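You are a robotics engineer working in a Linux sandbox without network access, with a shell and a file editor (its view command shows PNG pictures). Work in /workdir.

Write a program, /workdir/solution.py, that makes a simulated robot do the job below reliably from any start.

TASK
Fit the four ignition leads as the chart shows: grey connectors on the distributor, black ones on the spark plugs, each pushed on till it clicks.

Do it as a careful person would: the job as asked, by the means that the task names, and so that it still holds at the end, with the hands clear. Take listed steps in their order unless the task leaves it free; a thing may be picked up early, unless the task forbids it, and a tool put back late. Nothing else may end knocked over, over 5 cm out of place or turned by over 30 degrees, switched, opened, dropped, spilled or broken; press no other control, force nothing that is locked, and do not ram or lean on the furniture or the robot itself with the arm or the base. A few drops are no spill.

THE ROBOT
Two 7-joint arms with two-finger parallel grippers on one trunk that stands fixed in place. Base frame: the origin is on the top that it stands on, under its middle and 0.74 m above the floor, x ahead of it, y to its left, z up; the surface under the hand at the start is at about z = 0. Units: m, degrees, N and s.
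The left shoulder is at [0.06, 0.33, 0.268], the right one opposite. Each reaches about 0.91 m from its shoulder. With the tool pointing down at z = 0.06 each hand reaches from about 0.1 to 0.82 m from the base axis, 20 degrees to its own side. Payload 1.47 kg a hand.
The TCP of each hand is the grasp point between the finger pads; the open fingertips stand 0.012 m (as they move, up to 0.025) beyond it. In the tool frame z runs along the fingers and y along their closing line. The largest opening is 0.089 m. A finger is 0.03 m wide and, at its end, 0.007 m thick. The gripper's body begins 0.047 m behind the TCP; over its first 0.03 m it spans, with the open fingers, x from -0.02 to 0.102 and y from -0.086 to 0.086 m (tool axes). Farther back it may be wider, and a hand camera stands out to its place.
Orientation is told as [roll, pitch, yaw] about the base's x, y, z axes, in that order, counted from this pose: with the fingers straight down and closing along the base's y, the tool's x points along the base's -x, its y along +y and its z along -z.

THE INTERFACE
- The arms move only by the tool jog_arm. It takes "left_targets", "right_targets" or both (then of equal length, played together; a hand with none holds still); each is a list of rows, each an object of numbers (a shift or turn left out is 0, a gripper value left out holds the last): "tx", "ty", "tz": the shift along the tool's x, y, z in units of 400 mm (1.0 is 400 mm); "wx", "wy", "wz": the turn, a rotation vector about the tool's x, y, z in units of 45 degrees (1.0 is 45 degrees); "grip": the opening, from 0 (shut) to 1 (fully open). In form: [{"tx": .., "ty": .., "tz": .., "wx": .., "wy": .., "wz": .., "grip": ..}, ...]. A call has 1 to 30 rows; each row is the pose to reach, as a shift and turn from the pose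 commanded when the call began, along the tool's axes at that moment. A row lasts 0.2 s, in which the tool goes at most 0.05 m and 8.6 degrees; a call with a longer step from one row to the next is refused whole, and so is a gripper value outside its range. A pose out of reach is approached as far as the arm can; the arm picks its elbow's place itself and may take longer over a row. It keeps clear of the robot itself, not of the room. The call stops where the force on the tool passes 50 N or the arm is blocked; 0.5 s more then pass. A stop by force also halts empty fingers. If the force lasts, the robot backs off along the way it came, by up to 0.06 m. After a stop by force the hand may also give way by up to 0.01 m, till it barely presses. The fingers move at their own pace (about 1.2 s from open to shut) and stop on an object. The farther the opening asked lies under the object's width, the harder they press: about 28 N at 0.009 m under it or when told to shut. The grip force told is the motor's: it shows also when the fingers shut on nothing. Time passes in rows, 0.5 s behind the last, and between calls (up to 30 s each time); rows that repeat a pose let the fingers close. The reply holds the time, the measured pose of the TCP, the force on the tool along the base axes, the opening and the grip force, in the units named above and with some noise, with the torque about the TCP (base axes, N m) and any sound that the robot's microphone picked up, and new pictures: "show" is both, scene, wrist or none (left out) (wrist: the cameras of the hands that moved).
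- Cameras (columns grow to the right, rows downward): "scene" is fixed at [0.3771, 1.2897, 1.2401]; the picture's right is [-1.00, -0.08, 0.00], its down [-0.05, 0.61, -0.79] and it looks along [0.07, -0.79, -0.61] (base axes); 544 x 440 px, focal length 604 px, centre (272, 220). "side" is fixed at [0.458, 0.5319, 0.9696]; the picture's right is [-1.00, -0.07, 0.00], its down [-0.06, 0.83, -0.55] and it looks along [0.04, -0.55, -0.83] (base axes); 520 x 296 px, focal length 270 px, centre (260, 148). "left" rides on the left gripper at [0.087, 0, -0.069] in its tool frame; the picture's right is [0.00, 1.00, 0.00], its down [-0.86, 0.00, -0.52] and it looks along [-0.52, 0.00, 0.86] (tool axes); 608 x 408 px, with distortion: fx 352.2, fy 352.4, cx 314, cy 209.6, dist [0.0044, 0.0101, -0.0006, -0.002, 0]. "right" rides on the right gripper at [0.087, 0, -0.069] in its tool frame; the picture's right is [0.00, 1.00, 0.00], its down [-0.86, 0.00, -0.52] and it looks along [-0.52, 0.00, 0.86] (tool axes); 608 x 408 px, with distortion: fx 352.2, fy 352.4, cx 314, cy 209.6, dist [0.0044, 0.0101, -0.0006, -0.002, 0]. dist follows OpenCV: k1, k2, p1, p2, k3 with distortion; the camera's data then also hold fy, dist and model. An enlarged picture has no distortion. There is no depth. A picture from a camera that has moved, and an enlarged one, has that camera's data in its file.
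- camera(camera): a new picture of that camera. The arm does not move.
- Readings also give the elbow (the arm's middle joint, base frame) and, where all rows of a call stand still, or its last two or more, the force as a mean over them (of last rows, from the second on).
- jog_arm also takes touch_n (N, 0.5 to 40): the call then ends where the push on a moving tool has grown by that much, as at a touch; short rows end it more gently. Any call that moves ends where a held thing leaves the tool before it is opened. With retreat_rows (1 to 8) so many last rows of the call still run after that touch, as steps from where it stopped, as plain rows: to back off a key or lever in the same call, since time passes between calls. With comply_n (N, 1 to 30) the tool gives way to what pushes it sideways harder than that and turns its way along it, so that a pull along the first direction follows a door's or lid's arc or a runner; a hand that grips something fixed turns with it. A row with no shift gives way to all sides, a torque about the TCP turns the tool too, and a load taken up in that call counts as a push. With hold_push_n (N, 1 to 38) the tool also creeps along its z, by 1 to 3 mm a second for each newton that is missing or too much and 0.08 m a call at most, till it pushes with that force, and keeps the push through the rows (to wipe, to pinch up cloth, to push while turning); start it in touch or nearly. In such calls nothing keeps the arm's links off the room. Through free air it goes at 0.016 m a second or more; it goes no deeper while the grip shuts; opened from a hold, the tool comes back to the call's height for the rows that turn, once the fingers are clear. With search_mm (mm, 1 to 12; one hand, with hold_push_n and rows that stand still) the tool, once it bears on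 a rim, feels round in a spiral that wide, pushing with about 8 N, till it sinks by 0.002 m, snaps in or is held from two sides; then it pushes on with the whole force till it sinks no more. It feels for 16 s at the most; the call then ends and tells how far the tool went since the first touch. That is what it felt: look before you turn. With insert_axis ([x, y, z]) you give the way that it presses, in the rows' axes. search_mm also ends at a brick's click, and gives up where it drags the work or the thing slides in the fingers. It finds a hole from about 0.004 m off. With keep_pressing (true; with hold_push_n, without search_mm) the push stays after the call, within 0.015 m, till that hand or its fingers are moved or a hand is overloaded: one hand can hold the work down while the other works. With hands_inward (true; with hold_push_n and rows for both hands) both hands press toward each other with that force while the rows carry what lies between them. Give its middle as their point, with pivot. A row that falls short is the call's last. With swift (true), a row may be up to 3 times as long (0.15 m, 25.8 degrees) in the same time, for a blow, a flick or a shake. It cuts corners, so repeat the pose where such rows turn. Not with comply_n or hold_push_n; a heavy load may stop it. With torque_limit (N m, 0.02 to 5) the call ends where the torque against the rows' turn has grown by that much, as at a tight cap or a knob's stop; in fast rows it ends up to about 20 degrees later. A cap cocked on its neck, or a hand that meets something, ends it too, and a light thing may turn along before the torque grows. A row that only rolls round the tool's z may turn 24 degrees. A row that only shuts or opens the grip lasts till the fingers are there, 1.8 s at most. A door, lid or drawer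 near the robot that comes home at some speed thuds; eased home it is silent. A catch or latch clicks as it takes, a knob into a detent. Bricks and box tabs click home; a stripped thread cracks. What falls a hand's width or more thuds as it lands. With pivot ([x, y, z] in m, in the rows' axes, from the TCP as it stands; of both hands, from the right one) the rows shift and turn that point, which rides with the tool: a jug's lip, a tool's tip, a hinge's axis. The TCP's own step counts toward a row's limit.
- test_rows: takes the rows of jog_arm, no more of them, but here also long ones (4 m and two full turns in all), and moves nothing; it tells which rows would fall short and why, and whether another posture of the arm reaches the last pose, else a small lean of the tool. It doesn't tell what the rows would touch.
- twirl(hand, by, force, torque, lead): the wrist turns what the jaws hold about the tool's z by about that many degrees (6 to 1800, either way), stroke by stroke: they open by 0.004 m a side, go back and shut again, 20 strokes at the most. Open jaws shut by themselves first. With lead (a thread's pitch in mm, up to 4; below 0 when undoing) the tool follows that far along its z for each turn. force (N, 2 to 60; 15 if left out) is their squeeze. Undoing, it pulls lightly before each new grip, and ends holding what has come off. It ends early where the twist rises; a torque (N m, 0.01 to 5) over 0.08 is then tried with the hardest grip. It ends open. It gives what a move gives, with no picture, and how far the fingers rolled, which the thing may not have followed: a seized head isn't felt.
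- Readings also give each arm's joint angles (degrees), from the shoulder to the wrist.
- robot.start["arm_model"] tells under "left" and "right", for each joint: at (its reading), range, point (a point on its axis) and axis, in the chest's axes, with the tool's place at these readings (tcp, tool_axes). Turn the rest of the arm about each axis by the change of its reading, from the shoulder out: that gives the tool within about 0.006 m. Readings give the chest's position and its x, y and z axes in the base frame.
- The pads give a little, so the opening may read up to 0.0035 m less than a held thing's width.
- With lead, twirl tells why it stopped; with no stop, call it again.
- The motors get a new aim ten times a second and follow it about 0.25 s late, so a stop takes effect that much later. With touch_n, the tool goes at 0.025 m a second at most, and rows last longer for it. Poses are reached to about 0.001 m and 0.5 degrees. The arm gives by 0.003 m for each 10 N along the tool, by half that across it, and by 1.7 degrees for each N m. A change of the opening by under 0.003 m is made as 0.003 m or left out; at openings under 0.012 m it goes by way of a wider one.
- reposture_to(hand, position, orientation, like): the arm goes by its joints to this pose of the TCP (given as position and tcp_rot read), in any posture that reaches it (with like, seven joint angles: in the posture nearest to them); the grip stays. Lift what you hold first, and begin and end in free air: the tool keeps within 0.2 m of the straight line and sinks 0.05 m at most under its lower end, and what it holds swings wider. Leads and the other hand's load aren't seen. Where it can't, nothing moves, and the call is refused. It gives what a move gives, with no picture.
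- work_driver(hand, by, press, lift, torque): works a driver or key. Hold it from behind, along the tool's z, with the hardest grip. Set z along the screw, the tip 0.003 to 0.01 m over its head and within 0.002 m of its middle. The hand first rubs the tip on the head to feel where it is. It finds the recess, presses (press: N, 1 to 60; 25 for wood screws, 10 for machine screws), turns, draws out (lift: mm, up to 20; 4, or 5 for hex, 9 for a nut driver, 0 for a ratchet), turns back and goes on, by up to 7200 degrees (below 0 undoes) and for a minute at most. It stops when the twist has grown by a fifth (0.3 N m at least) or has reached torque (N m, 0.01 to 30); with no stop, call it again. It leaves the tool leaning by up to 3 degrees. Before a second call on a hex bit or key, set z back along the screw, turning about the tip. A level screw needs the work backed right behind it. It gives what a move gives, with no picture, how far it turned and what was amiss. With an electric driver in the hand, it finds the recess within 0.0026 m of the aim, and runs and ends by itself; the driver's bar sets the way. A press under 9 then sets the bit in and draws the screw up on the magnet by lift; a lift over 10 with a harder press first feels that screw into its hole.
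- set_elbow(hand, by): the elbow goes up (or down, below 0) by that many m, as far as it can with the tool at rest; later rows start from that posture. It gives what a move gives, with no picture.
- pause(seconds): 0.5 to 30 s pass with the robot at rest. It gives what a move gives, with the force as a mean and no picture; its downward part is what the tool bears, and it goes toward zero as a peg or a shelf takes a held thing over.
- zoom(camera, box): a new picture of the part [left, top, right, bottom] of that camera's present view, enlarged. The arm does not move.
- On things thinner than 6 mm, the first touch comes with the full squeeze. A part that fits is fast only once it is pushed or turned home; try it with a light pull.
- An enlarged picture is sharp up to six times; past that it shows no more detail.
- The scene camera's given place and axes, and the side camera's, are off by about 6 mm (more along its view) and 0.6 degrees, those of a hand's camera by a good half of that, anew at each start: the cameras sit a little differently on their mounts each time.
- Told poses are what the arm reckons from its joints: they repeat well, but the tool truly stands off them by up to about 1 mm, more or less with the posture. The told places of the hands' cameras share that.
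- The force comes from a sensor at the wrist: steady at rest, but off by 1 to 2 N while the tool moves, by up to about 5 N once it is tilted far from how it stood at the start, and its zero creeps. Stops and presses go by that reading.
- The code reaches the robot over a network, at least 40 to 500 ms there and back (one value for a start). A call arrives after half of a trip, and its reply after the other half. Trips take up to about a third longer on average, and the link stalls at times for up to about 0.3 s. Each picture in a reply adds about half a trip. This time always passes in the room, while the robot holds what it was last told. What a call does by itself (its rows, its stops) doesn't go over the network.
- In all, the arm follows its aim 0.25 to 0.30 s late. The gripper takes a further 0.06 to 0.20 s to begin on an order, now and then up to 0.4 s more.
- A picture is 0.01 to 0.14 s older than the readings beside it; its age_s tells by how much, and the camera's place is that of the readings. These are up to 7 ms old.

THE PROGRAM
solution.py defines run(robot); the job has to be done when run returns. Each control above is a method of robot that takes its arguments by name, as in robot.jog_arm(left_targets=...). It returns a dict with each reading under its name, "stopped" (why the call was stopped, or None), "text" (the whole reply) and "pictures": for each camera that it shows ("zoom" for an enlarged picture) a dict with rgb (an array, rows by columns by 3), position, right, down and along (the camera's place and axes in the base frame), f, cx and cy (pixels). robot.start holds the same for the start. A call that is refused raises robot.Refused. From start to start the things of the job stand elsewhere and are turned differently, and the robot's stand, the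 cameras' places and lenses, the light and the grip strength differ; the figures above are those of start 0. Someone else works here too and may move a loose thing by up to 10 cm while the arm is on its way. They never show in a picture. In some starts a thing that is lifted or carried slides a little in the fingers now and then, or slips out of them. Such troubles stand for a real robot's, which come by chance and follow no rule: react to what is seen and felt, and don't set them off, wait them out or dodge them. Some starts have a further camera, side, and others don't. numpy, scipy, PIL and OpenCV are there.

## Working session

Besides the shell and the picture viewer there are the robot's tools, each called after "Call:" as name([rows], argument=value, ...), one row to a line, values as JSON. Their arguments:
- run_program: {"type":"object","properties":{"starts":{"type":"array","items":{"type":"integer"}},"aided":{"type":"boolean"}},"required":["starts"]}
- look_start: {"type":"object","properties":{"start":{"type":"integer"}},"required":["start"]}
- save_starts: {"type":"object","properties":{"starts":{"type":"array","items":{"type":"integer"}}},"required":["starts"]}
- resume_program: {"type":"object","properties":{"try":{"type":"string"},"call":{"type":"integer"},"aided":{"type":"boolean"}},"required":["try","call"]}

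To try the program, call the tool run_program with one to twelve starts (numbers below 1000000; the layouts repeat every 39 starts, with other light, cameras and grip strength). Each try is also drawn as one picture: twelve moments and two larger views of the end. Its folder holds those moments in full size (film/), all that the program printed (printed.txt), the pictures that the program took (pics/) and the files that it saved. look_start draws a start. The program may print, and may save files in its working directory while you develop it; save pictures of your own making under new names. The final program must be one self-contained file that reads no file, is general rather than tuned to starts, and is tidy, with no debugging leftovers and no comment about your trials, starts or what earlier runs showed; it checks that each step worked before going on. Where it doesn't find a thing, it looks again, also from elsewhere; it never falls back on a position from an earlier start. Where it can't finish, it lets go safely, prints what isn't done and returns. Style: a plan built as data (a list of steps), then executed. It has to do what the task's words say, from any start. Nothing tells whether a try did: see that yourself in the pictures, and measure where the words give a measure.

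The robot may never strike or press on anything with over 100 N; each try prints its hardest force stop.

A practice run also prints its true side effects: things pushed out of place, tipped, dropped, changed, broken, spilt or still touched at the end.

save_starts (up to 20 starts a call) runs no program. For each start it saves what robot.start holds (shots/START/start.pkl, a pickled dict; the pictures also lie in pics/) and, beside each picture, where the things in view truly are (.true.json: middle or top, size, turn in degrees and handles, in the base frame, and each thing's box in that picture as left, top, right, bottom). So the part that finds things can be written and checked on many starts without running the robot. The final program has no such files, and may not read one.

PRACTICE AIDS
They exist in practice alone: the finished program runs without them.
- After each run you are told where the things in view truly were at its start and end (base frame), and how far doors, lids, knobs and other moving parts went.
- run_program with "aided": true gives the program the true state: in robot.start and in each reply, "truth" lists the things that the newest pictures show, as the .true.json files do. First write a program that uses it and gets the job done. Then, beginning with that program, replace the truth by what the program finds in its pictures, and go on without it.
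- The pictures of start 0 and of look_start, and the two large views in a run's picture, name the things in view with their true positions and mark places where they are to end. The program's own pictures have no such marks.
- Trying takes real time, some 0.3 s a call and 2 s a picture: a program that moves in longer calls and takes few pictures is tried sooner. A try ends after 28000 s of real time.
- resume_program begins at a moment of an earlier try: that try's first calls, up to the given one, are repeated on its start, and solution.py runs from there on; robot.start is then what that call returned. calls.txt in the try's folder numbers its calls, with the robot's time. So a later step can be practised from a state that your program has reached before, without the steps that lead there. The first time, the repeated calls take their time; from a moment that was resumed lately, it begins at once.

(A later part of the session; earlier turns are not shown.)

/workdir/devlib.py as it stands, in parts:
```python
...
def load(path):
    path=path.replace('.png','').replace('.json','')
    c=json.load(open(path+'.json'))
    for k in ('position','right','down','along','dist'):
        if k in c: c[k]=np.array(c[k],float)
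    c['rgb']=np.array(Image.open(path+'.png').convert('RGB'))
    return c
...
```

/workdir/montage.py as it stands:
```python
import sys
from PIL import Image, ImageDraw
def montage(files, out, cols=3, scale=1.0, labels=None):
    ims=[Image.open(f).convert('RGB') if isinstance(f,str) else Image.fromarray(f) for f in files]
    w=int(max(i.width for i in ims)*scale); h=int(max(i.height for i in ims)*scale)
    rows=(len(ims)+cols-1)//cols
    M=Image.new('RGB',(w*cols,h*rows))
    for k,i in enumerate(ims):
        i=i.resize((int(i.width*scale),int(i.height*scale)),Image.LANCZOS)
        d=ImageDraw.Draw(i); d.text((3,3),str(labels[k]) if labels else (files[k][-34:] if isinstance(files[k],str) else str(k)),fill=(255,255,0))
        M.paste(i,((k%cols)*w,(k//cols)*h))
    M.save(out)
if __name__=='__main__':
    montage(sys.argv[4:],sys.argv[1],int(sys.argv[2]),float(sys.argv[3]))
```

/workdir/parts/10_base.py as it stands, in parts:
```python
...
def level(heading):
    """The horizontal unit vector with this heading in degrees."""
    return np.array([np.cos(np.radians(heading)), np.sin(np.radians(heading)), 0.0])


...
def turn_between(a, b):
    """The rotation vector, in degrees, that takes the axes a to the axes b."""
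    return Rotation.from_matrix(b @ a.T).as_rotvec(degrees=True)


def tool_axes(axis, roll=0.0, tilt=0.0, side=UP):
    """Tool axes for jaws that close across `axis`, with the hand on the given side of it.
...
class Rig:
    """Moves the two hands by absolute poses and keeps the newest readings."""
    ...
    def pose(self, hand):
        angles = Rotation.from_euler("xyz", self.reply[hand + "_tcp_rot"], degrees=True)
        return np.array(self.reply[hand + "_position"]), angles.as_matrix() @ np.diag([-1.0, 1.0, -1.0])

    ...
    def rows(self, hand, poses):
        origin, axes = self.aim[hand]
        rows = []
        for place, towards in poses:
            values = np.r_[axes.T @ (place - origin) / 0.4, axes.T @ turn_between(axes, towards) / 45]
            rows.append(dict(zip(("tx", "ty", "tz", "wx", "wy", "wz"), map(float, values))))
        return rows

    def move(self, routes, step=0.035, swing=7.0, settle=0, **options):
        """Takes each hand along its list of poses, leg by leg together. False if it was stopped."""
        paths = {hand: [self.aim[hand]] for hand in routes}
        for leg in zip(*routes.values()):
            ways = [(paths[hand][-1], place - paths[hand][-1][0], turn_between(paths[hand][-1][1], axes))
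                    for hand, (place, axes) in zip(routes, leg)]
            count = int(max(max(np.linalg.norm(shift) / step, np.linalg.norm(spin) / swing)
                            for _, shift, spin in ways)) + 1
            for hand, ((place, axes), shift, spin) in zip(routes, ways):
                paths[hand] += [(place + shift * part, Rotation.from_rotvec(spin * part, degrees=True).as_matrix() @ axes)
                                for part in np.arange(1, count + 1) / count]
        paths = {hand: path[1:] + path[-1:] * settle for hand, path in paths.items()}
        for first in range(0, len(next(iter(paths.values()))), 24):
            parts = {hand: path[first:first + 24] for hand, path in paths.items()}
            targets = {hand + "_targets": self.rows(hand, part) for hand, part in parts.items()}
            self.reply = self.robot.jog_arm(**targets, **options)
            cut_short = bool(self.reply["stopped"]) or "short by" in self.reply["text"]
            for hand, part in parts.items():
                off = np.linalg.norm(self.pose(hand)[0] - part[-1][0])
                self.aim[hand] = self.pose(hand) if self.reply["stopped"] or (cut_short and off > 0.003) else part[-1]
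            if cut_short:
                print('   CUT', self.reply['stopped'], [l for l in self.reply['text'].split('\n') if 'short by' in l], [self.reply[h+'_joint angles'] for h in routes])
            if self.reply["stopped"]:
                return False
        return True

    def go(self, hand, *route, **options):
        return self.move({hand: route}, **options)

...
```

View /workdir/v/a.png

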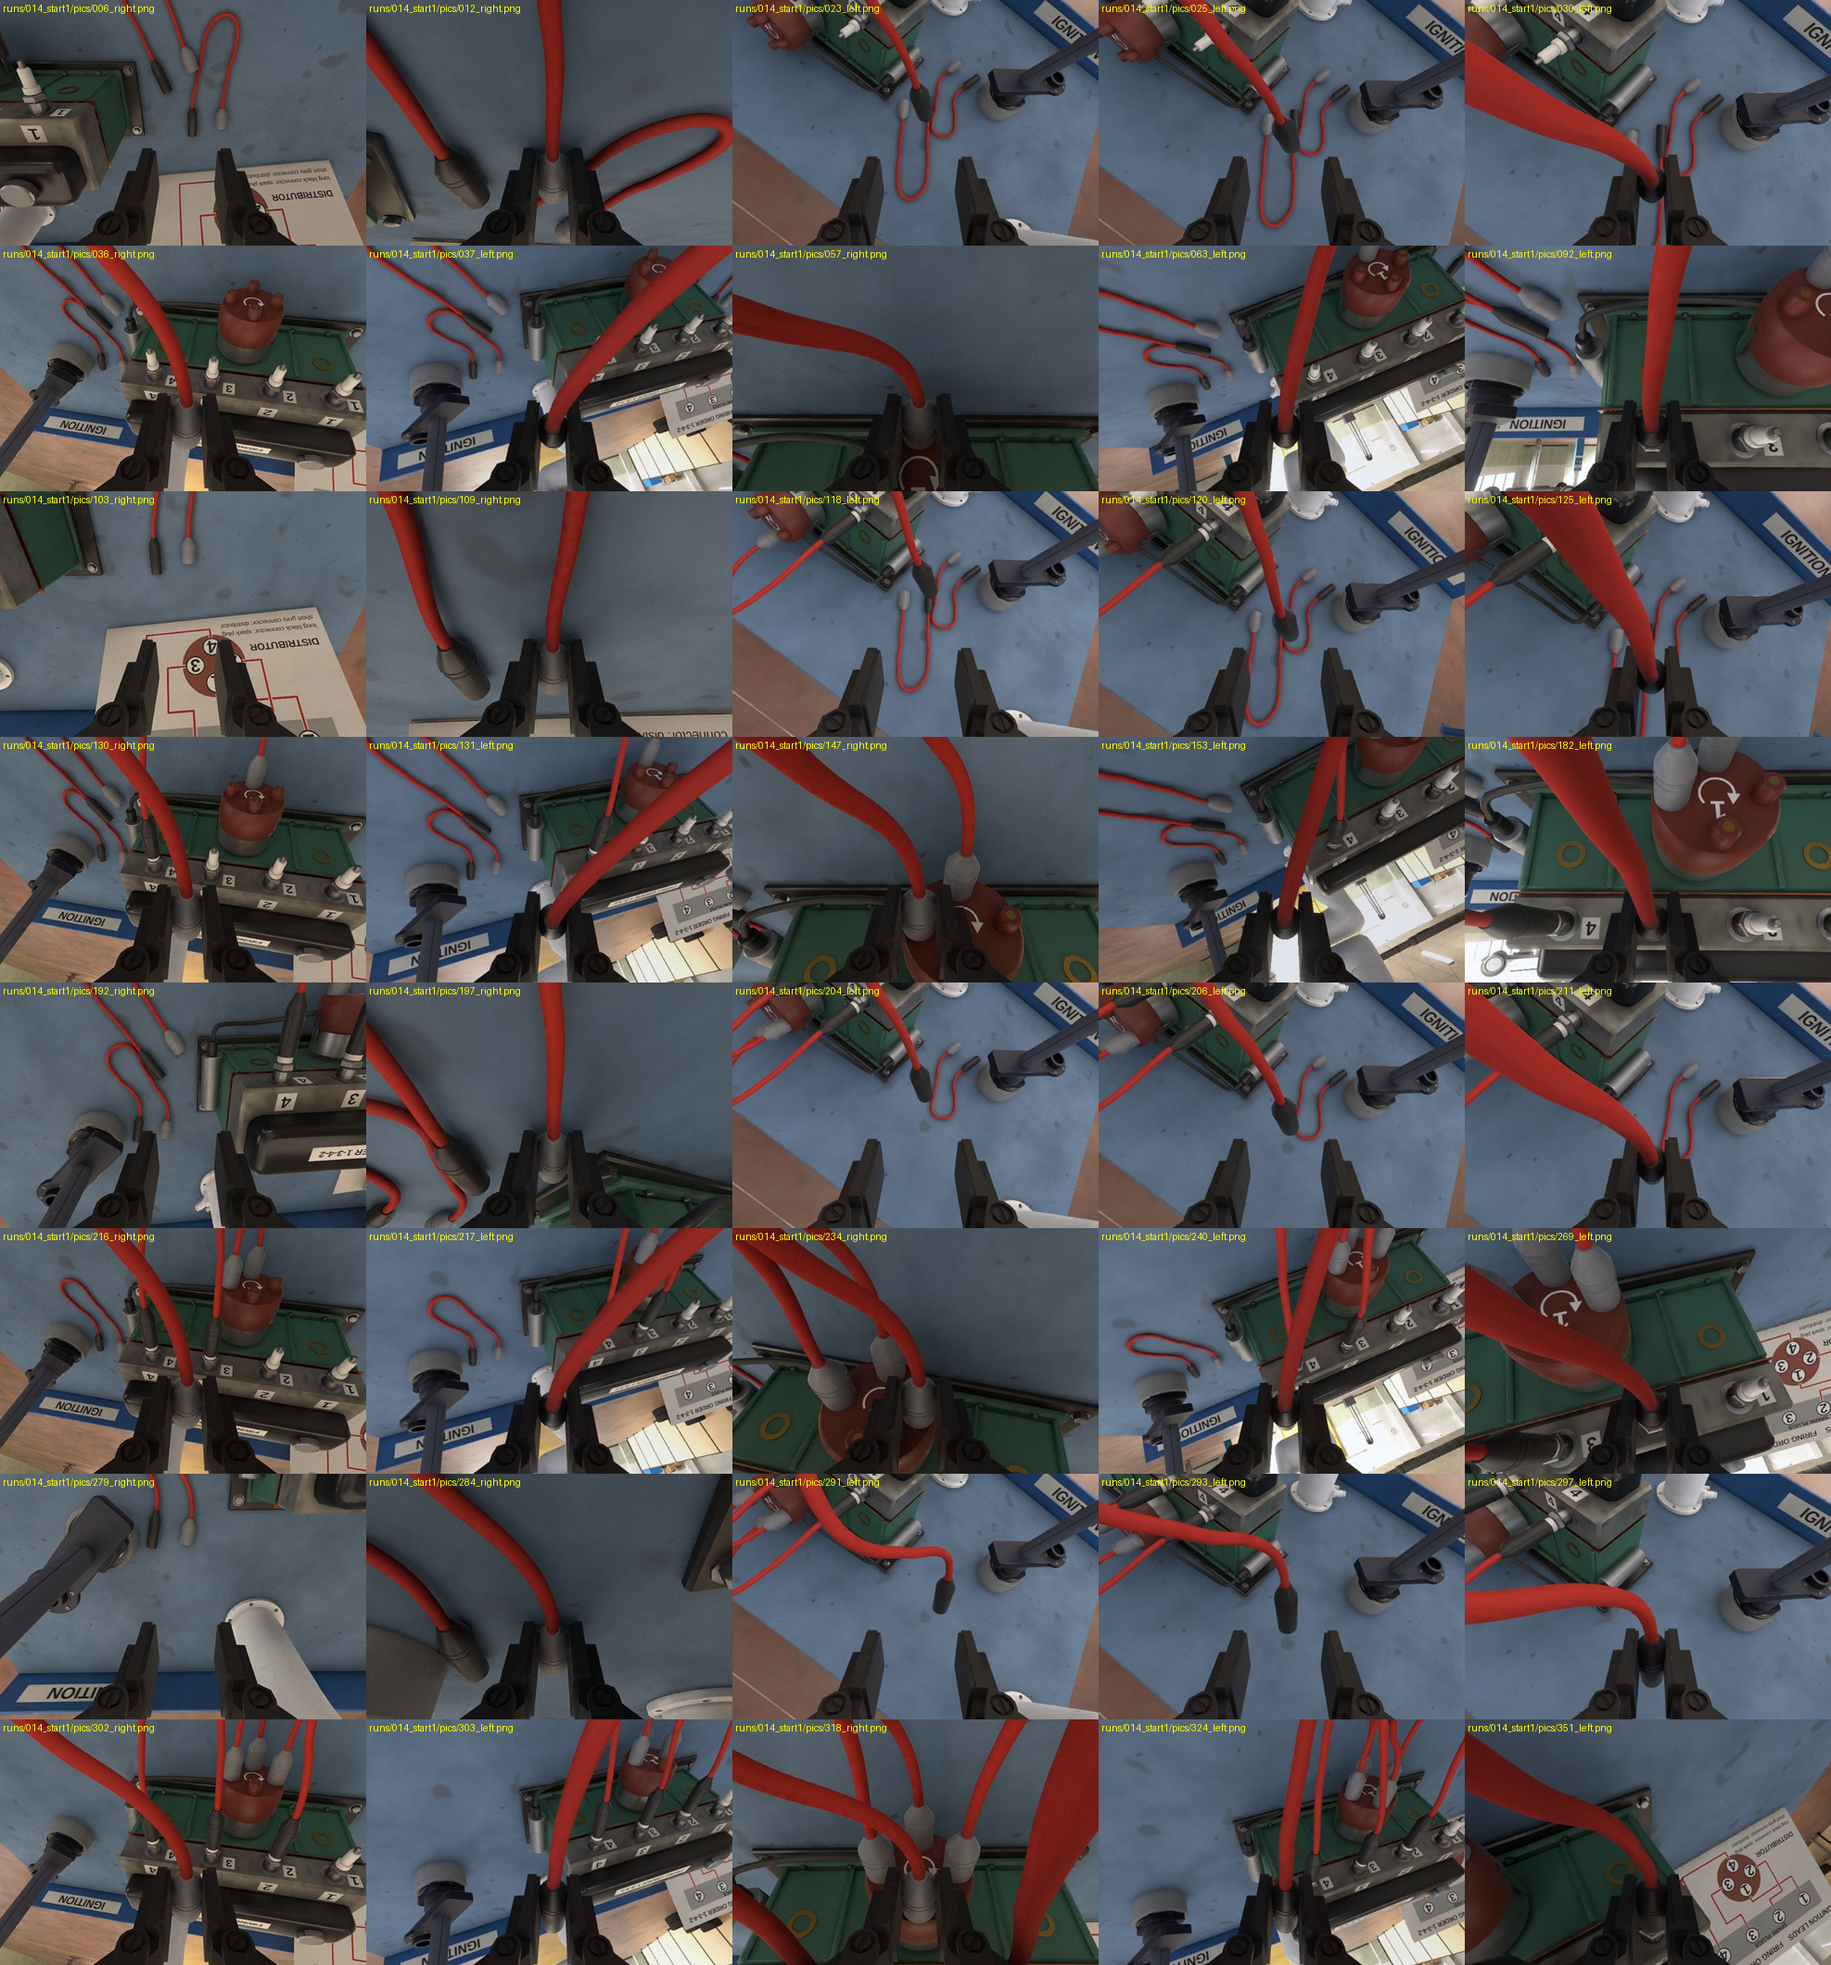

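```bash
cd /workdir; python3 -c "
import pickle,numpy as np
L=np.array([[pickle.load(open(f'shots/{i}/start.pkl','rb'))[h+'_position'] for h in('left','right')] for i in range(40)])
print(L.min(0),L.max(0))
print({tuple(np.round(pickle.load(open(f'shots/{i}/start.pkl','rb'))['left_tcp_rot'])) for i in range(40)})
"
cat > e10.py <<'EOF'
import json
np.set_printoptions(precision=3,suppress=True,linewidth=160)
def look_pose(target,dist,heading,elev,roll=0):
    R=tool_axes(level(heading),roll,59-elev)
    along=R@np.array([-0.517,0,0.856])
    return np.array(target)-along*dist-R@np.array([0.087,0,-0.069]),R
def run(robot):
    g=Rig(robot); log={}
    def shot(tag,cam):
        r=robot.camera(camera=cam); c=r['pictures'][cam]
        log[tag]=dict(n=len(log),cam=cam,pos=c['position'].tolist(),hand=[g.reply.get(cam+'_position'),g.reply.get(cam+'_tcp_rot')],truth=r.get('truth'))
        np.savez_compressed(tag,**{k:v for k,v in c.items()})
        return c
    zl=lambda h:np.array([*g.aim[h][0][:2],0.38])
    g.move({'left':[(np.array([0.40,0.28,0.38]),tool_axes(level(-90))),(np.array([0.42,0.22,0.38]),tool_axes(level(0))),(np.array([0.42,0.17,0.38]),tool_axes(level(70),0,10))],
            'right':[(np.array([0.45,-0.25,0.40]),tool_axes(level(110))),(np.array([0.5,-0.22,0.40]),tool_axes(level(60))),(np.array([0.52,-0.2,0.40]),tool_axes(level(15),0,-5))]},settle=2)
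    print(g.reply['left_joint angles'],g.reply['right_joint angles'])
    pics=[shot('first_'+c,c) for c in('scene','right','left','side') if c in robot.start['pictures']]
    ENG=ENGINES
    key=min(ENG,key=lambda k:sum(np.linalg.norm(np.array(t['centre'][:2])-np.array(ENG[k]['conn'])[np.argmin(np.linalg.norm(np.array(ENG[k]['conn'])-t['centre'][:2],axis=1))]) for t in robot.start['truth'] if 'conn' in t['name']))
    x,y,hd=ENG[key]['pose']; print('layout',key,x,y,hd); log['layout']=key
    n,u=level(hd),level(hd+90); E=lambda a,b,z:np.array([x,y,z])+a*n+b*u
    g.go('left',(np.array([0.42,0.36,0.33]),tool_axes(level(0))))
    for k,(t,d,h,e,r) in enumerate([(E(-.04,0,.11),.25,hd,38,0),(E(-.04,-.02,.11),.25,hd-35,42,0),(E(-.04,.02,.11),.25,hd+35,42,0)]):
        g.go('right',look_pose(t,d,h,e,r),settle=2); shot(f'survey_right{k}','right'); print(k,g.reply['right_joint angles'])
    g.go('right',(E(-0.05,0.1,0.36),tool_axes(n)),look_pose(E(-.08,.32,0),.42,hd,75),settle=2); shot('over_left','right'); print(g.reply['right_joint angles'],g.reply['right_elbow'])
    g.reply=robot.set_elbow(hand='right',by=0.2); print('elbow',g.reply['right_joint angles'],g.reply['right_elbow'])
    g.go('right',(E(-0.05,0,0.36),tool_axes(n)),look_pose(E(-.08,-.33,0),.42,hd,80,-10),settle=2); shot('over_right','right'); print(g.reply['right_joint angles'],g.reply['right_elbow'])
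    g.go('left',(E(0.05,0.2,0.33),tool_axes(n)))
    for k,(t,d,h,e,r) in enumerate([(E(-.05,.03,.12),.25,hd+25,45,-10),(E(-.05,.03,.12),.26,hd+55,42,0),(E(-.05,.03,.12),.25,hd,48,-35)]):
        g.go('left',look_pose(t,d,h,e,r),settle=2); shot(f'survey_left{k}','left'); print(k,g.reply['left_joint angles'])
    json.dump(log,open('log.json','w'))
EOF
python3 - <<'EOF'
import json,glob
E=json.load(open('/workdir/engines.json')); out={}
E['10']=[0.50,-0.055,45]
for i in range(39):
    T={}
    for f in glob.glob(f'/workdir/shots/{i}/pics/*.true.json'):
        for t in json.load(open(f))['things']:
            if 'conn' in t['name']: T[tuple(t['centre'][:2])]=1
    out[str(i)]=dict(pose=[round(v,3) for v in E[str(i)][:2]]+[45 if E[str(i)][2]>20 else 0],conn=[list(k) for k in T])
open('/workdir/eng_tab.py','w').write('ENGINES='+repr(out)+'\n')
print(E['10'],E['0'],E['39'],[len(v['conn']) for v in out.values()])
EOF
cat parts/10_base.py eng_tab.py e10.py > solution.py
```

```text
[[ 0.3143 -0.0617  0.3072]
 [ 0.0686 -0.7308  0.3061]] [[ 0.5275  0.1451  0.4152]
 [ 0.4489 -0.1593  0.4147]]
{(np.float64(0.0), np.float64(0.0), np.float64(0.0))}
[0.5, -0.055, 45] [0.5005759269863576, -0.06426847177819262, 46.684507609859594] [0.2564773838362907, -0.23694935480146334, -170.45836623610467] [8, 6, 8, 8, 8, 7, 8, 7, 7, 7, 7, 8, 8, 8, 8, 8, 7, 8, 7, 8, 8, 8, 8, 8, 8, 8, 6, 8, 8, 8, 8, 8, 8, 8, 8, 8, 8, 7, 8]
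```

Call:
run_program(starts=[1,4,10], aided=true)

```text
start 1: the program ran to its end; ended at 43 s after 25 calls; force stops 0; side effects: none; picture: runs/015_start1/film.png
truly, at the start (base frame, m): red ignition lead middle [0.649, -0.391, 0.005]; short grey connector middle [0.59, -0.474, 0.01], turned 135.0 degrees; long black connector middle [0.544, -0.441, 0.009], turned 135.0 degrees; red ignition lead middle [0.64, -0.248, 0.005]; short grey connector middle [0.625, -0.351, 0.01], turned 156.0 degrees; long black connector middle [0.569, -0.338, 0.009], turned 156.0 degrees; red ignition lead middle [0.235, 0.121, 0.005]; short grey connector middle [0.242, 0.017, 0.01], turned 168.0 degrees; long black connector middle [0.186, 0.018, 0.009], turned 168.0 degrees; red ignition lead middle [0.141, 0.01, 0.005]
truly, at the end (base frame, m): red ignition lead middle [0.649, -0.391, 0.005]; short grey connector middle [0.59, -0.474, 0.01], turned 135.0 degrees; long black connector middle [0.544, -0.441, 0.009], turned 135.0 degrees; red ignition lead middle [0.64, -0.248, 0.005]; short grey connector middle [0.625, -0.351, 0.01], turned 156.0 degrees; long black connector middle [0.569, -0.338, 0.009], turned 156.0 degrees; red ignition lead middle [0.235, 0.121, 0.005]; short grey connector middle [0.242, 0.017, 0.01], turned 168.0 degrees; long black connector middle [0.186, 0.018, 0.009], turned 168.0 degrees; red ignition lead middle [0.141, 0.01, 0.005]; short grey connector middle [0.1, -0.091, 0.01], turned 122.0 degrees; long black connector middle [0.062, -0.049, 0.009], turned 122.0 degrees; wiring chart middle [0.462, -0.674, 0.133], turned 142.0 degrees
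[-37.5, -23.2, 42.9, 107.6, 25.1, 93.0, 72.9] [43.0, -3.2, -26.2, 93.1, -1.4, 84.7, 1.7]
layout 1 0.463 -0.093 45
0 [48.8, 28.6, -20.5, 78.2, 4.1, 95.0, -16.4]
1 [42.7, 25.0, -26.5, 83.3, 12.8, 91.5, 5.0]
2 [54.3, 13.5, -11.8, 97.7, -7.4, 82.7, -35.6]
[65.6, -14.0, 7.8, 121.6, -6.8, 58.5, 31.5] [0.045, -0.3459, 0.5651]
elbow [65.6, -14.1, 7.8, 121.6, -6.8, 58.5, 31.4] [0.045, -0.3459, 0.5651]
[44.2, -2.1, -46.7, 112.0, 9.7, 48.6, -54.7] [0.1049, -0.34, 0.5621]
0 [-44.6, -28.6, 76.2, 120.7, 46.3, 60.9, 80.2]
1 [-42.8, -36.3, 71.1, 122.4, 52.2, 68.4, 107.9]
2 [-20.1, -29.4, 57.8, 141.6, 71.5, 39.5, 30.7]

start 4: the program ran to its end; ended at 32 s after 24 calls; force stops 0; side effects: none; picture: runs/015_start4/film.png
truly, at the start (base frame, m): red ignition lead middle [0.37, -0.682, 0.005]; short grey connector middle [0.273, -0.72, 0.01], turned 96.0 degrees; long black connector middle [0.257, -0.666, 0.009], turned 96.0 degrees; red ignition lead middle [0.337, -0.592, 0.005]; short grey connector middle [0.235, -0.613, 0.01], turned 86.0 degrees; long black connector middle [0.228, -0.557, 0.009], turned 86.0 degrees; red ignition lead middle [0.448, -0.019, 0.005]; short grey connector middle [0.346, -0.04, 0.01], turned 86.0 degrees; long black connector middle [0.339, 0.016, 0.009], turned 86.0 degrees; red ignition lead middle [0.267, 0.067, 0.005]; short grey connector middle [0.159, 0.079, 0.01], turned 58.0 degrees; long black connector middle [0.18, 0.132, 0.009], turned 58.0 degrees; wiring chart middle [0.052, -0.753, 0.133], turned 98.0 degrees
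truly, at the end (base frame, m): red ignition lead middle [0.37, -0.682, 0.005]; short grey connector middle [0.273, -0.72, 0.01], turned 96.0 degrees; long black connector middle [0.257, -0.666, 0.009], turned 96.0 degrees; red ignition lead middle [0.337, -0.592, 0.005]; short grey connector middle [0.235, -0.613, 0.01], turned 86.0 degrees; long black connector middle [0.228, -0.557, 0.009], turned 86.0 degrees; red ignition lead middle [0.448, -0.019, 0.005]; short grey connector middle [0.346, -0.04, 0.01], turned 86.0 degrees; long black connector middle [0.339, 0.016, 0.009], turned 86.0 degrees; red ignition lead middle [0.267, 0.067, 0.005]; short grey connector middle [0.159, 0.079, 0.01], turned 58.0 degrees; long black connector middle [0.18, 0.132, 0.009], turned 58.0 degrees
ommanded pose is now the measured one ["right hand out of reach, approached as far as the arm can: row 2 (row 2: the arm would meet the robot's body; short by 0.009 m and 7.0 degrees)"] [[-127.6, -85.1, 28.0, 101.2, 62.3, 147.2, 175.5]]
1 [-127.6, -85.1, 28.0, 101.2, 62.3, 147.2, 175.5]
   CUT stopped in row 2 (right hand): the arm was blocked (upper arm on something outside); the commanded pose is now the measured one ["right hand out of reach, approached as far as the arm can: row 2 (row 2: the arm would meet the robot's body; short by 0.018 m and 8.0 degrees)"] [[-128.1, -85.0, 27.3, 101.1, 62.6, 148.0, 175.5]]
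2 [-128.1, -85.0, 27.3, 101.1, 62.6, 148.0, 175.5]
   CUT stopped in row 2 (right hand): the arm was blocked (upper arm on something outside); the commanded pose is now the measured one ["right hand out of reach, approached as far as the arm can: row 2 (row 2: the arm would meet the robot's body; short by 0.011 m and 9.0 degrees)"] [[-128.3, -85.1, 27.1, 101.2, 62.7, 148.3, 175.5]]
[-128.3, -85.1, 27.1, 101.2, 62.7, 148.3, 175.5] [0.2573, -0.1191, 0.34]
elbow [-128.3, -85.0, 27.0, 101.0, 62.6, 148.3, 175.5] [0.2573, -0.1191, 0.34]
   CUT stopped in row 2 (right hand): the arm was blocked (upper arm on something outside); the commanded pose is now the measured one ["right hand out of reach, approached as far as the arm can: row 2 (row 2: the arm would meet the robot's body; short by 0.007 m and 9.0 degrees)"] [[-128.6, -85.0, 26.7, 101.1, 62.7, 148.7, 175.5]]
[-128.6, -85.0, 26.7, 101.1, 62.7, 148.7, 175.5] [0.2581, -0.12, 0.3398]
   CUT None ['left hand out of reach, approached as far as the arm can: row 12 (row 12: the arm would meet the other arm; short by 0.007 m and 0.0 degrees)'] [[14.2, 8.0, 34.1, 92.0, -4.4, 81.5, 48.4]]
   CUT None ['left hand out of reach, approached as far as the arm can: row 1 (row 1: the arm would meet the other arm; short by 0.035 m and 5.0 degrees)'] [[14.1, 7.8, 34.1, 92.2, -4.3, 81.3, 48.3]]
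0 [14.1, 7.8, 34.1, 92.2, -4.3, 81.3, 48.3]
   CUT None ['left hand out of reach, approached as far as the arm can: row 1 (row 1: the arm would meet the other arm; short by 0.021 m and 6.0 degrees)'] [[14.1, 7.8, 34.1, 92.2, -4.3, 81.3, 48.3]]
1 [14.1, 7.8, 34.1, 92.2, -4.3, 81.3, 48.3]
   CUT None ['left hand out of reach, approached as far as the arm can: row 1 (row 1: the arm would meet the other arm; short by 0.031 m and 6.0 degrees)'] [[14.2, 8.0, 34.2, 92.2, -4.5, 81.2, 48.6]]
2 [14.2, 8.0, 34.2, 92.2, -4.5, 81.2, 48.6]

start 10: the program crashed; ended at 4 s after 2 calls; force stops 0; side effects: none; picture: runs/015_start10/film.png
truly, at the start (base frame, m): red ignition lead middle [0.728, -0.266, 0.005]; short grey connector middle [0.744, -0.369, 0.01], turned 173.0 degrees; long black connector middle [0.686, -0.373, 0.009], turned 173.0 degrees; red ignition lead middle [0.665, -0.166, 0.007]; short grey connector middle [0.609, -0.245, 0.012], turned -24.0 degrees; long black connector middle [0.583, -0.235, 0.011], turned -59.0 degrees; red ignition lead middle [0.299, 0.15, 0.006]; short grey connector middle [0.232, 0.069, 0.01], turned 125.0 degrees; long black connector middle [0.19, 0.113, 0.01], turned 123.0 degrees; red ignition lead middle [0.207, 0.111, 0.005]; long black connector middle [0.093, 0.112, 0.009], turned 104.0 degrees; wiring chart middle [0.41, -0.561, 0.133], turned 144.0 degrees
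truly, at the end (base frame, m): red ignition lead middle [0.728, -0.266, 0.005]; short grey connector middle [0.744, -0.369, 0.01], turned 173.0 degrees; long black connector middle [0.686, -0.373, 0.009], turned 173.0 degrees; red ignition lead middle [0.665, -0.166, 0.007]; short grey connector middle [0.609, -0.245, 0.012], turned -24.0 degrees; long black connector middle [0.583, -0.235, 0.011], turned -59.0 degrees; red ignition lead middle [0.299, 0.15, 0.006]; short grey connector middle [0.232, 0.069, 0.01], turned 125.0 degrees; long black connector middle [0.19, 0.113, 0.01], turned 123.0 degrees; red ignition lead middle [0.207, 0.111, 0.005]; long black connector middle [0.093, 0.112, 0.009], turned 104.0 degrees; wiring chart middle [0.41, -0.561, 0.133], turned 144.0 degrees
   CUT None ["right hand out of reach, approached as far as the arm can: row 12 (row 12: the arm would meet the robot's body; short by 0.019 m and 3.0 degrees)"] [[41.2, -28.2, -22.5, 116.6, -10.4, 89.6, -75.6], [-135.9, -88.7, 24.1, 97.3, 71.3, 154.5, 175.4]]
Traceback (most recent call last):
  File "solution.py", line 122, in run
    g.move({'left':[(np.array([0.40,0.28,0.38]),tool_axes(level(-90))),(np.array([0.42,0.22,0.38]),tool_axes(level(0))),(np.array([0.42,0.17,0.38]),tool_axes(level(70),0,10))],
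    ~~~~~~^^^^^^^^^^^^^^^^^^^^^^^^^^^^^^^^^^^^^^^^^^^^^^^^^^^^^^^^^^^^^^^^^^^^^^^^^^^^^^^^^^^^^^^^^^^^^^^^^^^^^^^^^^^^^^^^^^^^^^^^^^^^^^^^^^^^^^^^^^^^^^^^^^^^^^^^^^^^^^^^^^^^^^
  File "solution.py", line 86, in move
    self.reply = self.robot.jog_arm(**targets, **options)
                 ~~~~~~~~~~~~~~~~~~^^^^^^^^^^^^^^^^^^^^^^
Refused: row 1 steps farther than a row can; nothing moved
```

```bash
cd /workdir; python3 -c "
import pickle,numpy as np
np.set_printoptions(precision=2,suppress=True,linewidth=200)
for i in range(39):
    s=pickle.load(open(f'shots/{i}/start.pkl','rb'))
    print(i,*[f'{np.array(s[h+\"_position\"])} {np.round(s[h+\"_joint angles\"]).astype(int)}' for h in('left','right')])
"; python3 montage.py v/a.png 4 0.85 runs/015_start4/film/*.png
```

```text
0 [0.38 0.07 0.37] [  36  -12    2  107    0   85 -142] [ 0.33 -0.22  0.41] [  67  -39  -26  115  -16  101 -136]
1 [0.51 0.03 0.34] [  10   15   28   83   -7   84 -142] [ 0.36 -0.29  0.35] [  61  -45  -34  126  -23   94 -146]
2 [0.38 0.1  0.39] [  50  -16  -12  106   -3   90 -141] [ 0.41 -0.22  0.32] [  89  -41  -50  121  -30   88 -133]
3 [0.37 0.13 0.41] [  52  -20  -14  107   -5   92 -142] [ 0.35 -0.18  0.4 ] [  67  -32  -26  113  -14   96 -137]
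4 [ 0.46 -0.02  0.36] [  33   12    9   81   -2   87 -138] [ 0.07 -0.73  0.39] [-86 -14  -3 105  -1  89  92]
5 [0.32 0.03 0.41] [  36  -15   11  103    3   92 -134] [ 0.33 -0.21  0.41] [  68  -38  -26  116  -16   98 -136]
6 [ 0.31 -0.06  0.4 ] [  46    0   11   88    0   92 -123] [ 0.35 -0.42  0.34] [-47 -37  20 129  12  87 149]
7 [0.39 0.03 0.33] [  40   -6    3  107    0   79 -138] [ 0.37 -0.28  0.35] [  62  -42  -34  124  -22   92 -146]
8 [0.32 0.04 0.4 ] [  36  -16   10  105    3   90 -134] [ 0.33 -0.21  0.41] [  67  -39  -26  116  -16  100 -136]
9 [0.38 0.1  0.34] [  49  -16  -10  115   -3   81 -141] [ 0.33 -0.21  0.41] [  67  -39  -26  117  -16  100 -136]
10 [0.36 0.15 0.35] [  65  -27  -26  120  -11   85 -137] [ 0.33 -0.63  0.36] [-52 -15   3 110   1  85 131]
11 [0.38 0.1  0.33] [  50  -17  -12  118   -4   79 -141] [ 0.36 -0.29  0.34] [  61  -45  -34  127  -24   92 -146]
12 [0.39 0.07 0.41] [  35  -10    3   99    0   92 -142] [ 0.42 -0.3   0.34] [  80  -45  -50  118  -33   94 -142]
13 [0.39 0.03 0.33] [  44   -7   -2  107    0   80 -138] [ 0.37 -0.35  0.32] [  72  -58  -45  128  -38   99 -142]
14 [0.38 0.09 0.34] [  49  -15  -10  114   -3   80 -141] [ 0.34 -0.2   0.38] [  60  -36  -23  121  -14   93 -139]
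15 [0.38 0.09 0.38] [  49  -15  -10  106   -2   88 -141] [ 0.35 -0.17  0.32] [  61  -33  -25  128  -13   82 -138]
16 [0.38 0.11 0.33] [  50  -19  -13  118   -4   80 -141] [ 0.4  -0.24  0.31] [  64  -34  -37  127  -20   82 -145]
17 [0.38 0.08 0.34] [  36  -13    1  113    0   81 -142] [ 0.41 -0.22  0.31] [  65  -30  -37  125  -18   80 -146]
18 [0.38 0.08 0.31] [  35  -13    3  118    1   76 -143] [ 0.37 -0.28  0.37] [  83  -52  -42  120  -32  102 -133]
19 [0.38 0.11 0.34] [  51  -18  -13  116   -4   82 -141] [ 0.34 -0.2   0.36] [  60  -37  -24  125  -14   89 -139]
20 [0.38 0.11 0.32] [  51  -18  -14  119   -4   78 -141] [ 0.38 -0.27  0.32] [  62  -41  -36  128  -22   87 -145]
21 [0.37 0.12 0.33] [  52  -20  -14  119   -5   81 -141] [ 0.35 -0.17  0.36] [  61  -32  -23  121  -12   89 -139]
22 [0.38 0.11 0.36] [  51  -18  -13  112   -4   85 -141] [ 0.36 -0.16  0.37] [  61  -29  -23  118  -11   89 -139]
23 [0.38 0.08 0.34] [  36  -13    1  113    0   80 -142] [ 0.37 -0.28  0.32] [  62  -42  -36  129  -23   88 -145]
24 [0.39 0.06 0.31] [  36  -10    3  114    1   77 -141] [ 0.45 -0.44  0.4 ] [-77 -22  48 102  16  92 150]
25 [0.46 0.03 0.4 ] [  23    7   15   81   -2   93 -142] [ 0.3  -0.25  0.41] [  65  -48  -24  121  -18  104 -136]
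26 [0.39 0.04 0.31] [  45   -8   -3  112    0   76 -138] [ 0.29 -0.66  0.36] [-48 -15  -6 111  -2  84 126]
27 [0.46 0.08 0.39] [  26   -1    6   92    0   89 -148] [ 0.37 -0.27  0.36] [  84  -52  -42  120  -32  101 -133]
28 [0.38 0.11 0.36] [  51  -18  -13  113   -4   85 -141] [ 0.32 -0.23  0.38] [  59  -43  -22  124  -15   97 -139]
29 [0.38 0.11 0.36] [  51  -18  -13  113   -4   85 -141] [ 0.37 -0.27  0.36] [  83  -52  -42  120  -32  101 -133]
30 [0.38 0.09 0.36] [  48  -16  -10  111   -3   84 -141] [ 0.32 -0.23  0.39] [  60  -42  -22  121  -15   98 -139]
31 [0.38 0.1  0.39] [  50  -16  -12  107   -3   89 -141] [ 0.3  -0.25  0.41] [  66  -47  -24  119  -18  104 -136]
32 [ 0.32 -0.04  0.42] [  50   -4    5   90    0   94 -126] [ 0.37 -0.42  0.34] [-51 -34  25 126  14  86 149]
33 [ 0.46 -0.03  0.32] [  32   12   11   87   -2   81 -137] [ 0.07 -0.73  0.31] [-88 -15  -1 120   0  75  91]
34 [0.53 0.08 0.36] [  12   11   18   82   -4   88 -150] [ 0.31 -0.65  0.39] [-35 -14 -14 105  -3  89 131]
35 [0.32 0.05 0.4 ] [  35  -17   10  105    3   92 -135] [ 0.42 -0.27  0.34] [  84  -43  -50  117  -32   93 -140]
36 [0.39 0.05 0.32] [  37   -9    4  111    1   78 -140] [ 0.35 -0.3   0.38] [  61  -46  -33  122  -23   98 -146]
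37 [0.52 0.08 0.34] [   7    8   23   90   -3   82 -149] [ 0.32 -0.23  0.39] [  60  -41  -22  122  -15   96 -139]
38 [0.38 0.09 0.35] [  49  -15  -10  113   -3   82 -141] [ 0.36 -0.16  0.36] [  61  -29  -23  120  -11   87 -138]
```

View /workdir/runs/015_start4/film.png

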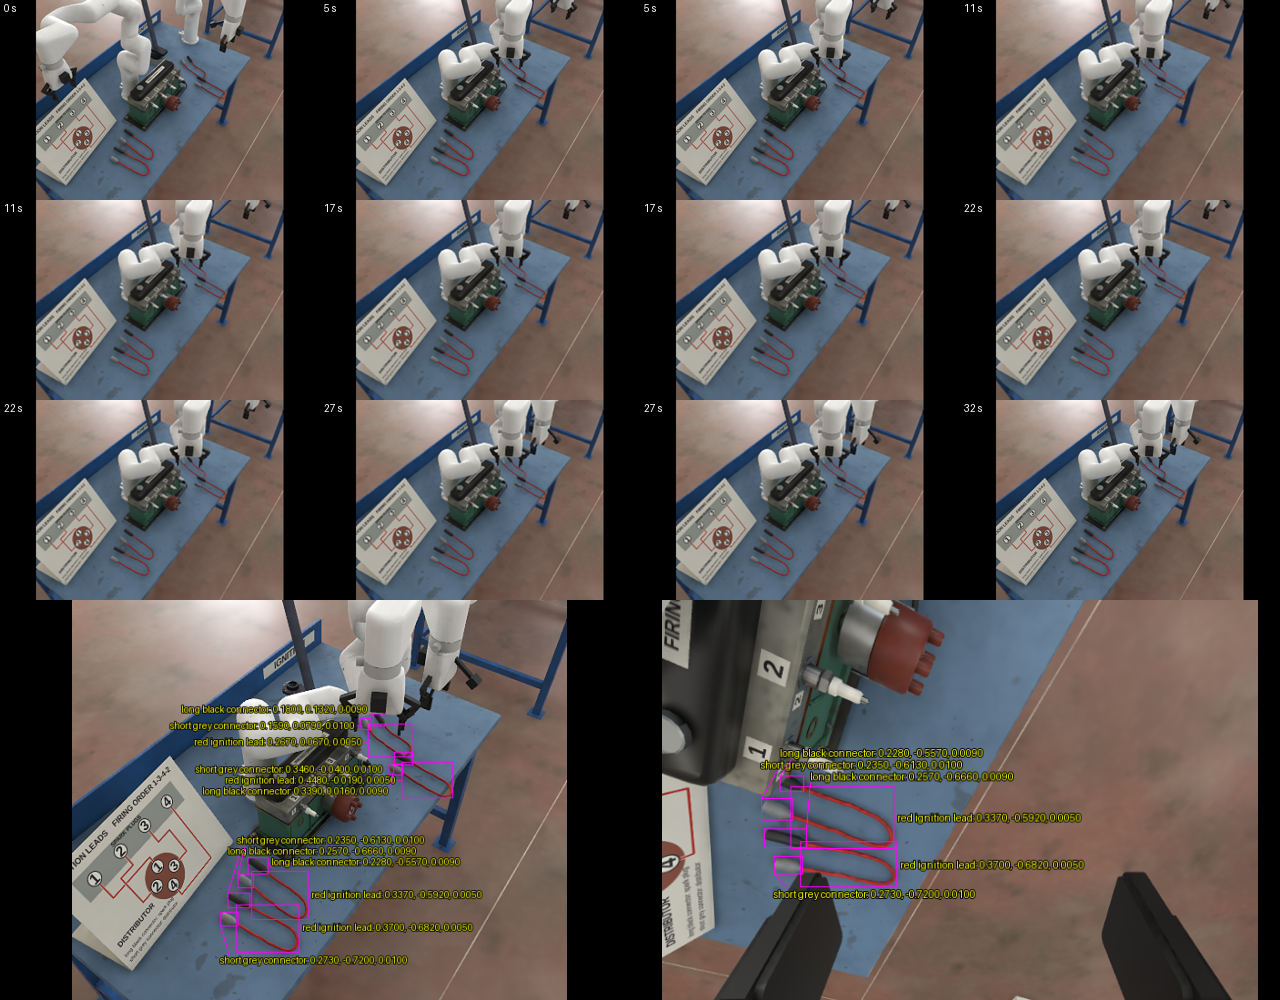

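```bash
cd /workdir
python3 - <<'EOF'
s=open('/workdir/parts/10_base.py').read()
a=s.index('            cut_short = '); b=s.index('    def go(self')
s=s[:a]+'''            if self.reply["stopped"] or "short by" in self.reply["text"]:
                missed = [hand for hand in parts if self.reply["stopped"] or not self.is_at(hand, *parts[hand][-1])]
                print('   CUT', missed, self.reply['stopped'], [l for l in self.reply['text'].split('\\n') if 'short by' in l], [self.reply[h+'_joint angles'] for h in routes])
            else:
                missed = []
            self.aim.update({hand: self.pose(hand) if hand in missed else part[-1] for hand, part in parts.items()})
            if missed:
                return False
        return True

    def is_at(self, hand, place, axes):
        here, towards = self.pose(hand)
        return np.linalg.norm(here - place) < 0.003 and np.linalg.norm(turn_between(towards, axes)) < 1.5

    def unwind(self, hand, place, axes):
        """Goes to a pose in free air by the joints, ending with the elbow up and the wrist mid-range."""
        arm = self.robot.start["arm_model"][hand]
        outward = place - arm["point"][0]
        bearing = np.degrees(np.arctan2(outward[1], outward[0])) * np.sign(arm["axis"][0][2])
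        angles = Rotation.from_matrix(axes @ np.diag([-1.0, 1.0, -1.0])).as_euler("xyz", degrees=True)
        self.reply = self.robot.reposture_to(hand=hand, position=place.tolist(), orientation=angles.tolist(),
                                             like=[float(bearing), 0, 0, 100, 0, 85, 0])
        self.aim[hand] = (place, axes) if self.is_at(hand, place, axes) else self.pose(hand)

'''+s[b:]
open('/workdir/parts/10_base.py','w').write(s)
s=open('/workdir/e10.py').read()
a=s.index("    zl=lambda"); b=s.index("    print(g.reply['left_joint angles'],g.reply['right")
s=s[:a]+'''    g.move({h:[(np.array([*g.aim[h][0][:2],0.41]),g.aim[h][1])] for h in g.aim})
    g.unwind('left',np.array([0.42,0.2,0.40]),tool_axes(level(70),0,10)); print(g.reply['text'].split('\\n')[-3:])
    g.unwind('right',np.array([0.52,-0.22,0.41]),tool_axes(level(15),0,-5))
'''+s[b:]
s=s.replace("    g.reply=robot.set_elbow(hand='right',by=0.2); print('elbow',g.reply['right_joint angles'],g.reply['right_elbow'])\n","")
s=s.replace("    json.dump(log","""    if key=='4':
        for P in ([0.05,0.02,0.03],[0.12,0,0.03],[0.9,-0.3,0.03],[0.3,-0.6,0.03]):
            r=robot.test_rows(right_targets=g.rows('right',[(np.array([*P[:2],0.3]),tool_axes(n)),(np.array(P),tool_axes(n))])); print(P,{k:v for k,v in r.items() if k!='truth'})
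    json.dump(log""")
open('/workdir/e10.py','w').write(s)
EOF
cat parts/10_base.py eng_tab.py e10.py > solution.py
```

```text
(no output)
```

Call:
run_program(starts=[4,10], aided=true)

```text
start 4: the program ran to its end; ended at 55 s after 29 calls; force stops 0; side effects: none; picture: runs/016_start4/film.png
truly, at the start (base frame, m): red ignition lead middle [0.37, -0.682, 0.005]; short grey connector middle [0.273, -0.72, 0.01], turned 96.0 degrees; long black connector middle [0.257, -0.666, 0.009], turned 96.0 degrees; red ignition lead middle [0.337, -0.592, 0.005]; short grey connector middle [0.235, -0.613, 0.01], turned 86.0 degrees; long black connector middle [0.228, -0.557, 0.009], turned 86.0 degrees; red ignition lead middle [0.448, -0.019, 0.005]; short grey connector middle [0.346, -0.04, 0.01], turned 86.0 degrees; long black connector middle [0.339, 0.016, 0.009], turned 86.0 degrees; red ignition lead middle [0.267, 0.067, 0.005]; short grey connector middle [0.159, 0.079, 0.01], turned 58.0 degrees; long black connector middle [0.18, 0.132, 0.009], turned 58.0 degrees; wiring chart middle [0.052, -0.753, 0.133], turned 98.0 degrees
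truly, at the end (base frame, m): red ignition lead middle [0.37, -0.682, 0.005]; short grey connector middle [0.273, -0.72, 0.01], turned 96.0 degrees; long black connector middle [0.257, -0.666, 0.009], turned 96.0 degrees; red ignition lead middle [0.337, -0.592, 0.005]; short grey connector middle [0.235, -0.613, 0.01], turned 86.0 degrees; long black connector middle [0.228, -0.557, 0.009], turned 86.0 degrees; red ignition lead middle [0.448, -0.019, 0.005]; short grey connector middle [0.346, -0.04, 0.01], turned 86.0 degrees; long black connector middle [0.339, 0.016, 0.009], turned 86.0 degrees; red ignition lead middle [0.267, 0.067, 0.005]; short grey connector middle [0.159, 0.079, 0.01], turned 58.0 degrees; long black connector middle [0.18, 0.132, 0.009], turned 58.0 degrees; wiring chart middle [0.052, -0.753, 0.133], turned 98.0 degrees
['right_elbow: [0.056, -0.316, 0.5649]', 'chest position: [-0.0001, -0.0, 0.2681]', 'chest axes: [[1.0, 0.0, 0.0], [0.0, 1.0, 0.0], [0.0, 0.0, 1.0]]']
[-49.0, -26.5, 45.6, 104.2, 27.9, 99.2, 65.9] [8.5, -3.4, 4.7, 91.9, 0.3, 86.6, -1.9]
layout 4 0.371 -0.306 0
0 [3.4, -2.9, -0.2, 118.0, 1.1, 85.9, 2.8]
1 [0.5, -12.4, -11.6, 126.9, 4.7, 80.7, 23.2]
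2 [16.7, -9.6, 1.6, 124.1, -4.6, 81.8, -15.6]
[13.9, -19.5, 37.9, 121.5, -0.3, 63.9, 51.4] [-0.0049, -0.313, 0.5581]
[-0.7, -55.3, -36.2, 144.5, -30.8, 62.3, -22.2] [-0.1569, -0.358, 0.4701]
0 [-87.3, -39.9, 122.0, 77.3, 50.7, 79.2, 56.4]
1 [-82.4, -39.3, 115.4, 81.5, 52.5, 82.0, 85.3]
2 [-85.8, -27.7, 125.1, 100.2, 65.4, 62.7, 9.9]
[0.05, 0.02, 0.03] {'stopped': None, 'text': "right hand would fall short: row 2 (row 2: the arm would meet the robot's body; short by 0.079 m and 0.0 degrees; no clear posture reaches the last pose from here)", 'right hand would fall short': "row 2 (row 2: the arm would meet the robot's body; short by 0.079 m and 0.0 degrees; no clear posture reaches the last pose from here)", 'pictures': {}}
[0.12, 0, 0.03] {'stopped': None, 'text': 'every row is in reach', 'every row is in reach': '', 'pictures': {}}
[0.9, -0.3, 0.03] {'stopped': None, 'text': 'right hand would fall short: row 1, 2 (row 1: the arm is stretched; short by 0.17 m and 6.0 degrees; no clear posture reaches the last pose from here)', 'right hand would fall short': 'row 1, 2 (row 1: the arm is stretched; short by 0.17 m and 6.0 degrees; no clear posture reaches the last pose from here)', 'pictures': {}}
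[0.3, -0.6, 0.03] {'stopped': None, 'text': 'every row is in reach', 'every row is in reach': '', 'pictures': {}}

start 10: the program ran to its end; ended at 40 s after 25 calls; force stops 0; side effects: none; picture: runs/016_start10/film.png
truly, at the start (base frame, m): red ignition lead middle [0.728, -0.266, 0.005]; short grey connector middle [0.744, -0.369, 0.01], turned 173.0 degrees; long black connector middle [0.686, -0.373, 0.009], turned 173.0 degrees; red ignition lead middle [0.665, -0.166, 0.007]; short grey connector middle [0.609, -0.245, 0.012], turned -24.0 degrees; long black connector middle [0.583, -0.235, 0.011], turned -59.0 degrees; red ignition lead middle [0.299, 0.15, 0.006]; short grey connector middle [0.232, 0.069, 0.01], turned 125.0 degrees; long black connector middle [0.19, 0.113, 0.01], turned 123.0 degrees; red ignition lead middle [0.207, 0.111, 0.005]; long black connector middle [0.093, 0.112, 0.009], turned 104.0 degrees; wiring chart middle [0.41, -0.561, 0.133], turned 144.0 degrees
truly, at the end (base frame, m): red ignition lead middle [0.728, -0.266, 0.005]; short grey connector middle [0.744, -0.369, 0.01], turned 173.0 degrees; long black connector middle [0.686, -0.373, 0.009], turned 173.0 degrees; red ignition lead middle [0.665, -0.166, 0.007]; short grey connector middle [0.609, -0.245, 0.012], turned -24.0 degrees; long black connector middle [0.583, -0.235, 0.011], turned -59.0 degrees; red ignition lead middle [0.299, 0.15, 0.006]; short grey connector middle [0.232, 0.069, 0.01], turned 125.0 degrees; long black connector middle [0.19, 0.113, 0.01], turned 123.0 degrees; red ignition lead middle [0.207, 0.111, 0.005]; long black connector middle [0.093, 0.112, 0.009], turned 104.0 degrees; wiring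 chart middle [0.41, -0.561, 0.133], turned 144.0 degrees
['right_elbow: [0.053, -0.3171, 0.5649]', 'chest position: [0.0001, -0.0, 0.2681]', 'chest axes: [[1.0, 0.0, 0.0], [0.0, 1.0, 0.0], [0.0, 0.0, 1.0]]']
[-50.1, -27.2, 46.1, 104.1, 28.4, 99.3, 65.7] [2.8, -3.6, 10.1, 92.1, 0.8, 86.2, -2.4]
layout 10 0.5 -0.055 45
0 [25.0, 43.2, 19.1, 54.4, -14.8, 105.0, -4.8]
1 [15.2, 35.6, 14.3, 65.2, -3.0, 96.4, 18.1]
2 [23.9, 26.4, 26.8, 81.8, -19.9, 89.6, -27.6]
[27.2, -6.5, 41.8, 112.6, -2.6, 57.8, 25.6] [0.0489, -0.2959, 0.5639]
[-1.1, 5.4, 2.4, 104.2, 9.6, 48.7, -50.5] [0.14, -0.329, 0.5552]
0 [-55.1, -31.4, 78.0, 118.8, 49.8, 65.3, 72.0]
1 [-52.2, -37.4, 72.3, 120.9, 53.8, 71.9, 100.6]
2 [-32.5, -30.1, 60.3, 139.6, 73.2, 46.2, 23.1]
```

```bash
cd /workdir; ls runs/016_start4; python3 montage.py v/a.png 6 0.55 $(ls runs/016_start*/pics/*.png | grep -v /000_)
```

```text
calls.txt
film
film.png
first_left.npz
first_right.npz
first_scene.npz
first_side.npz
log.json
over_left.npz
over_right.npz
pics
printed.txt
solution.py
survey_left0.npz
survey_left1.npz
survey_left2.npz
survey_right0.npz
survey_right1.npz
survey_right2.npz
```

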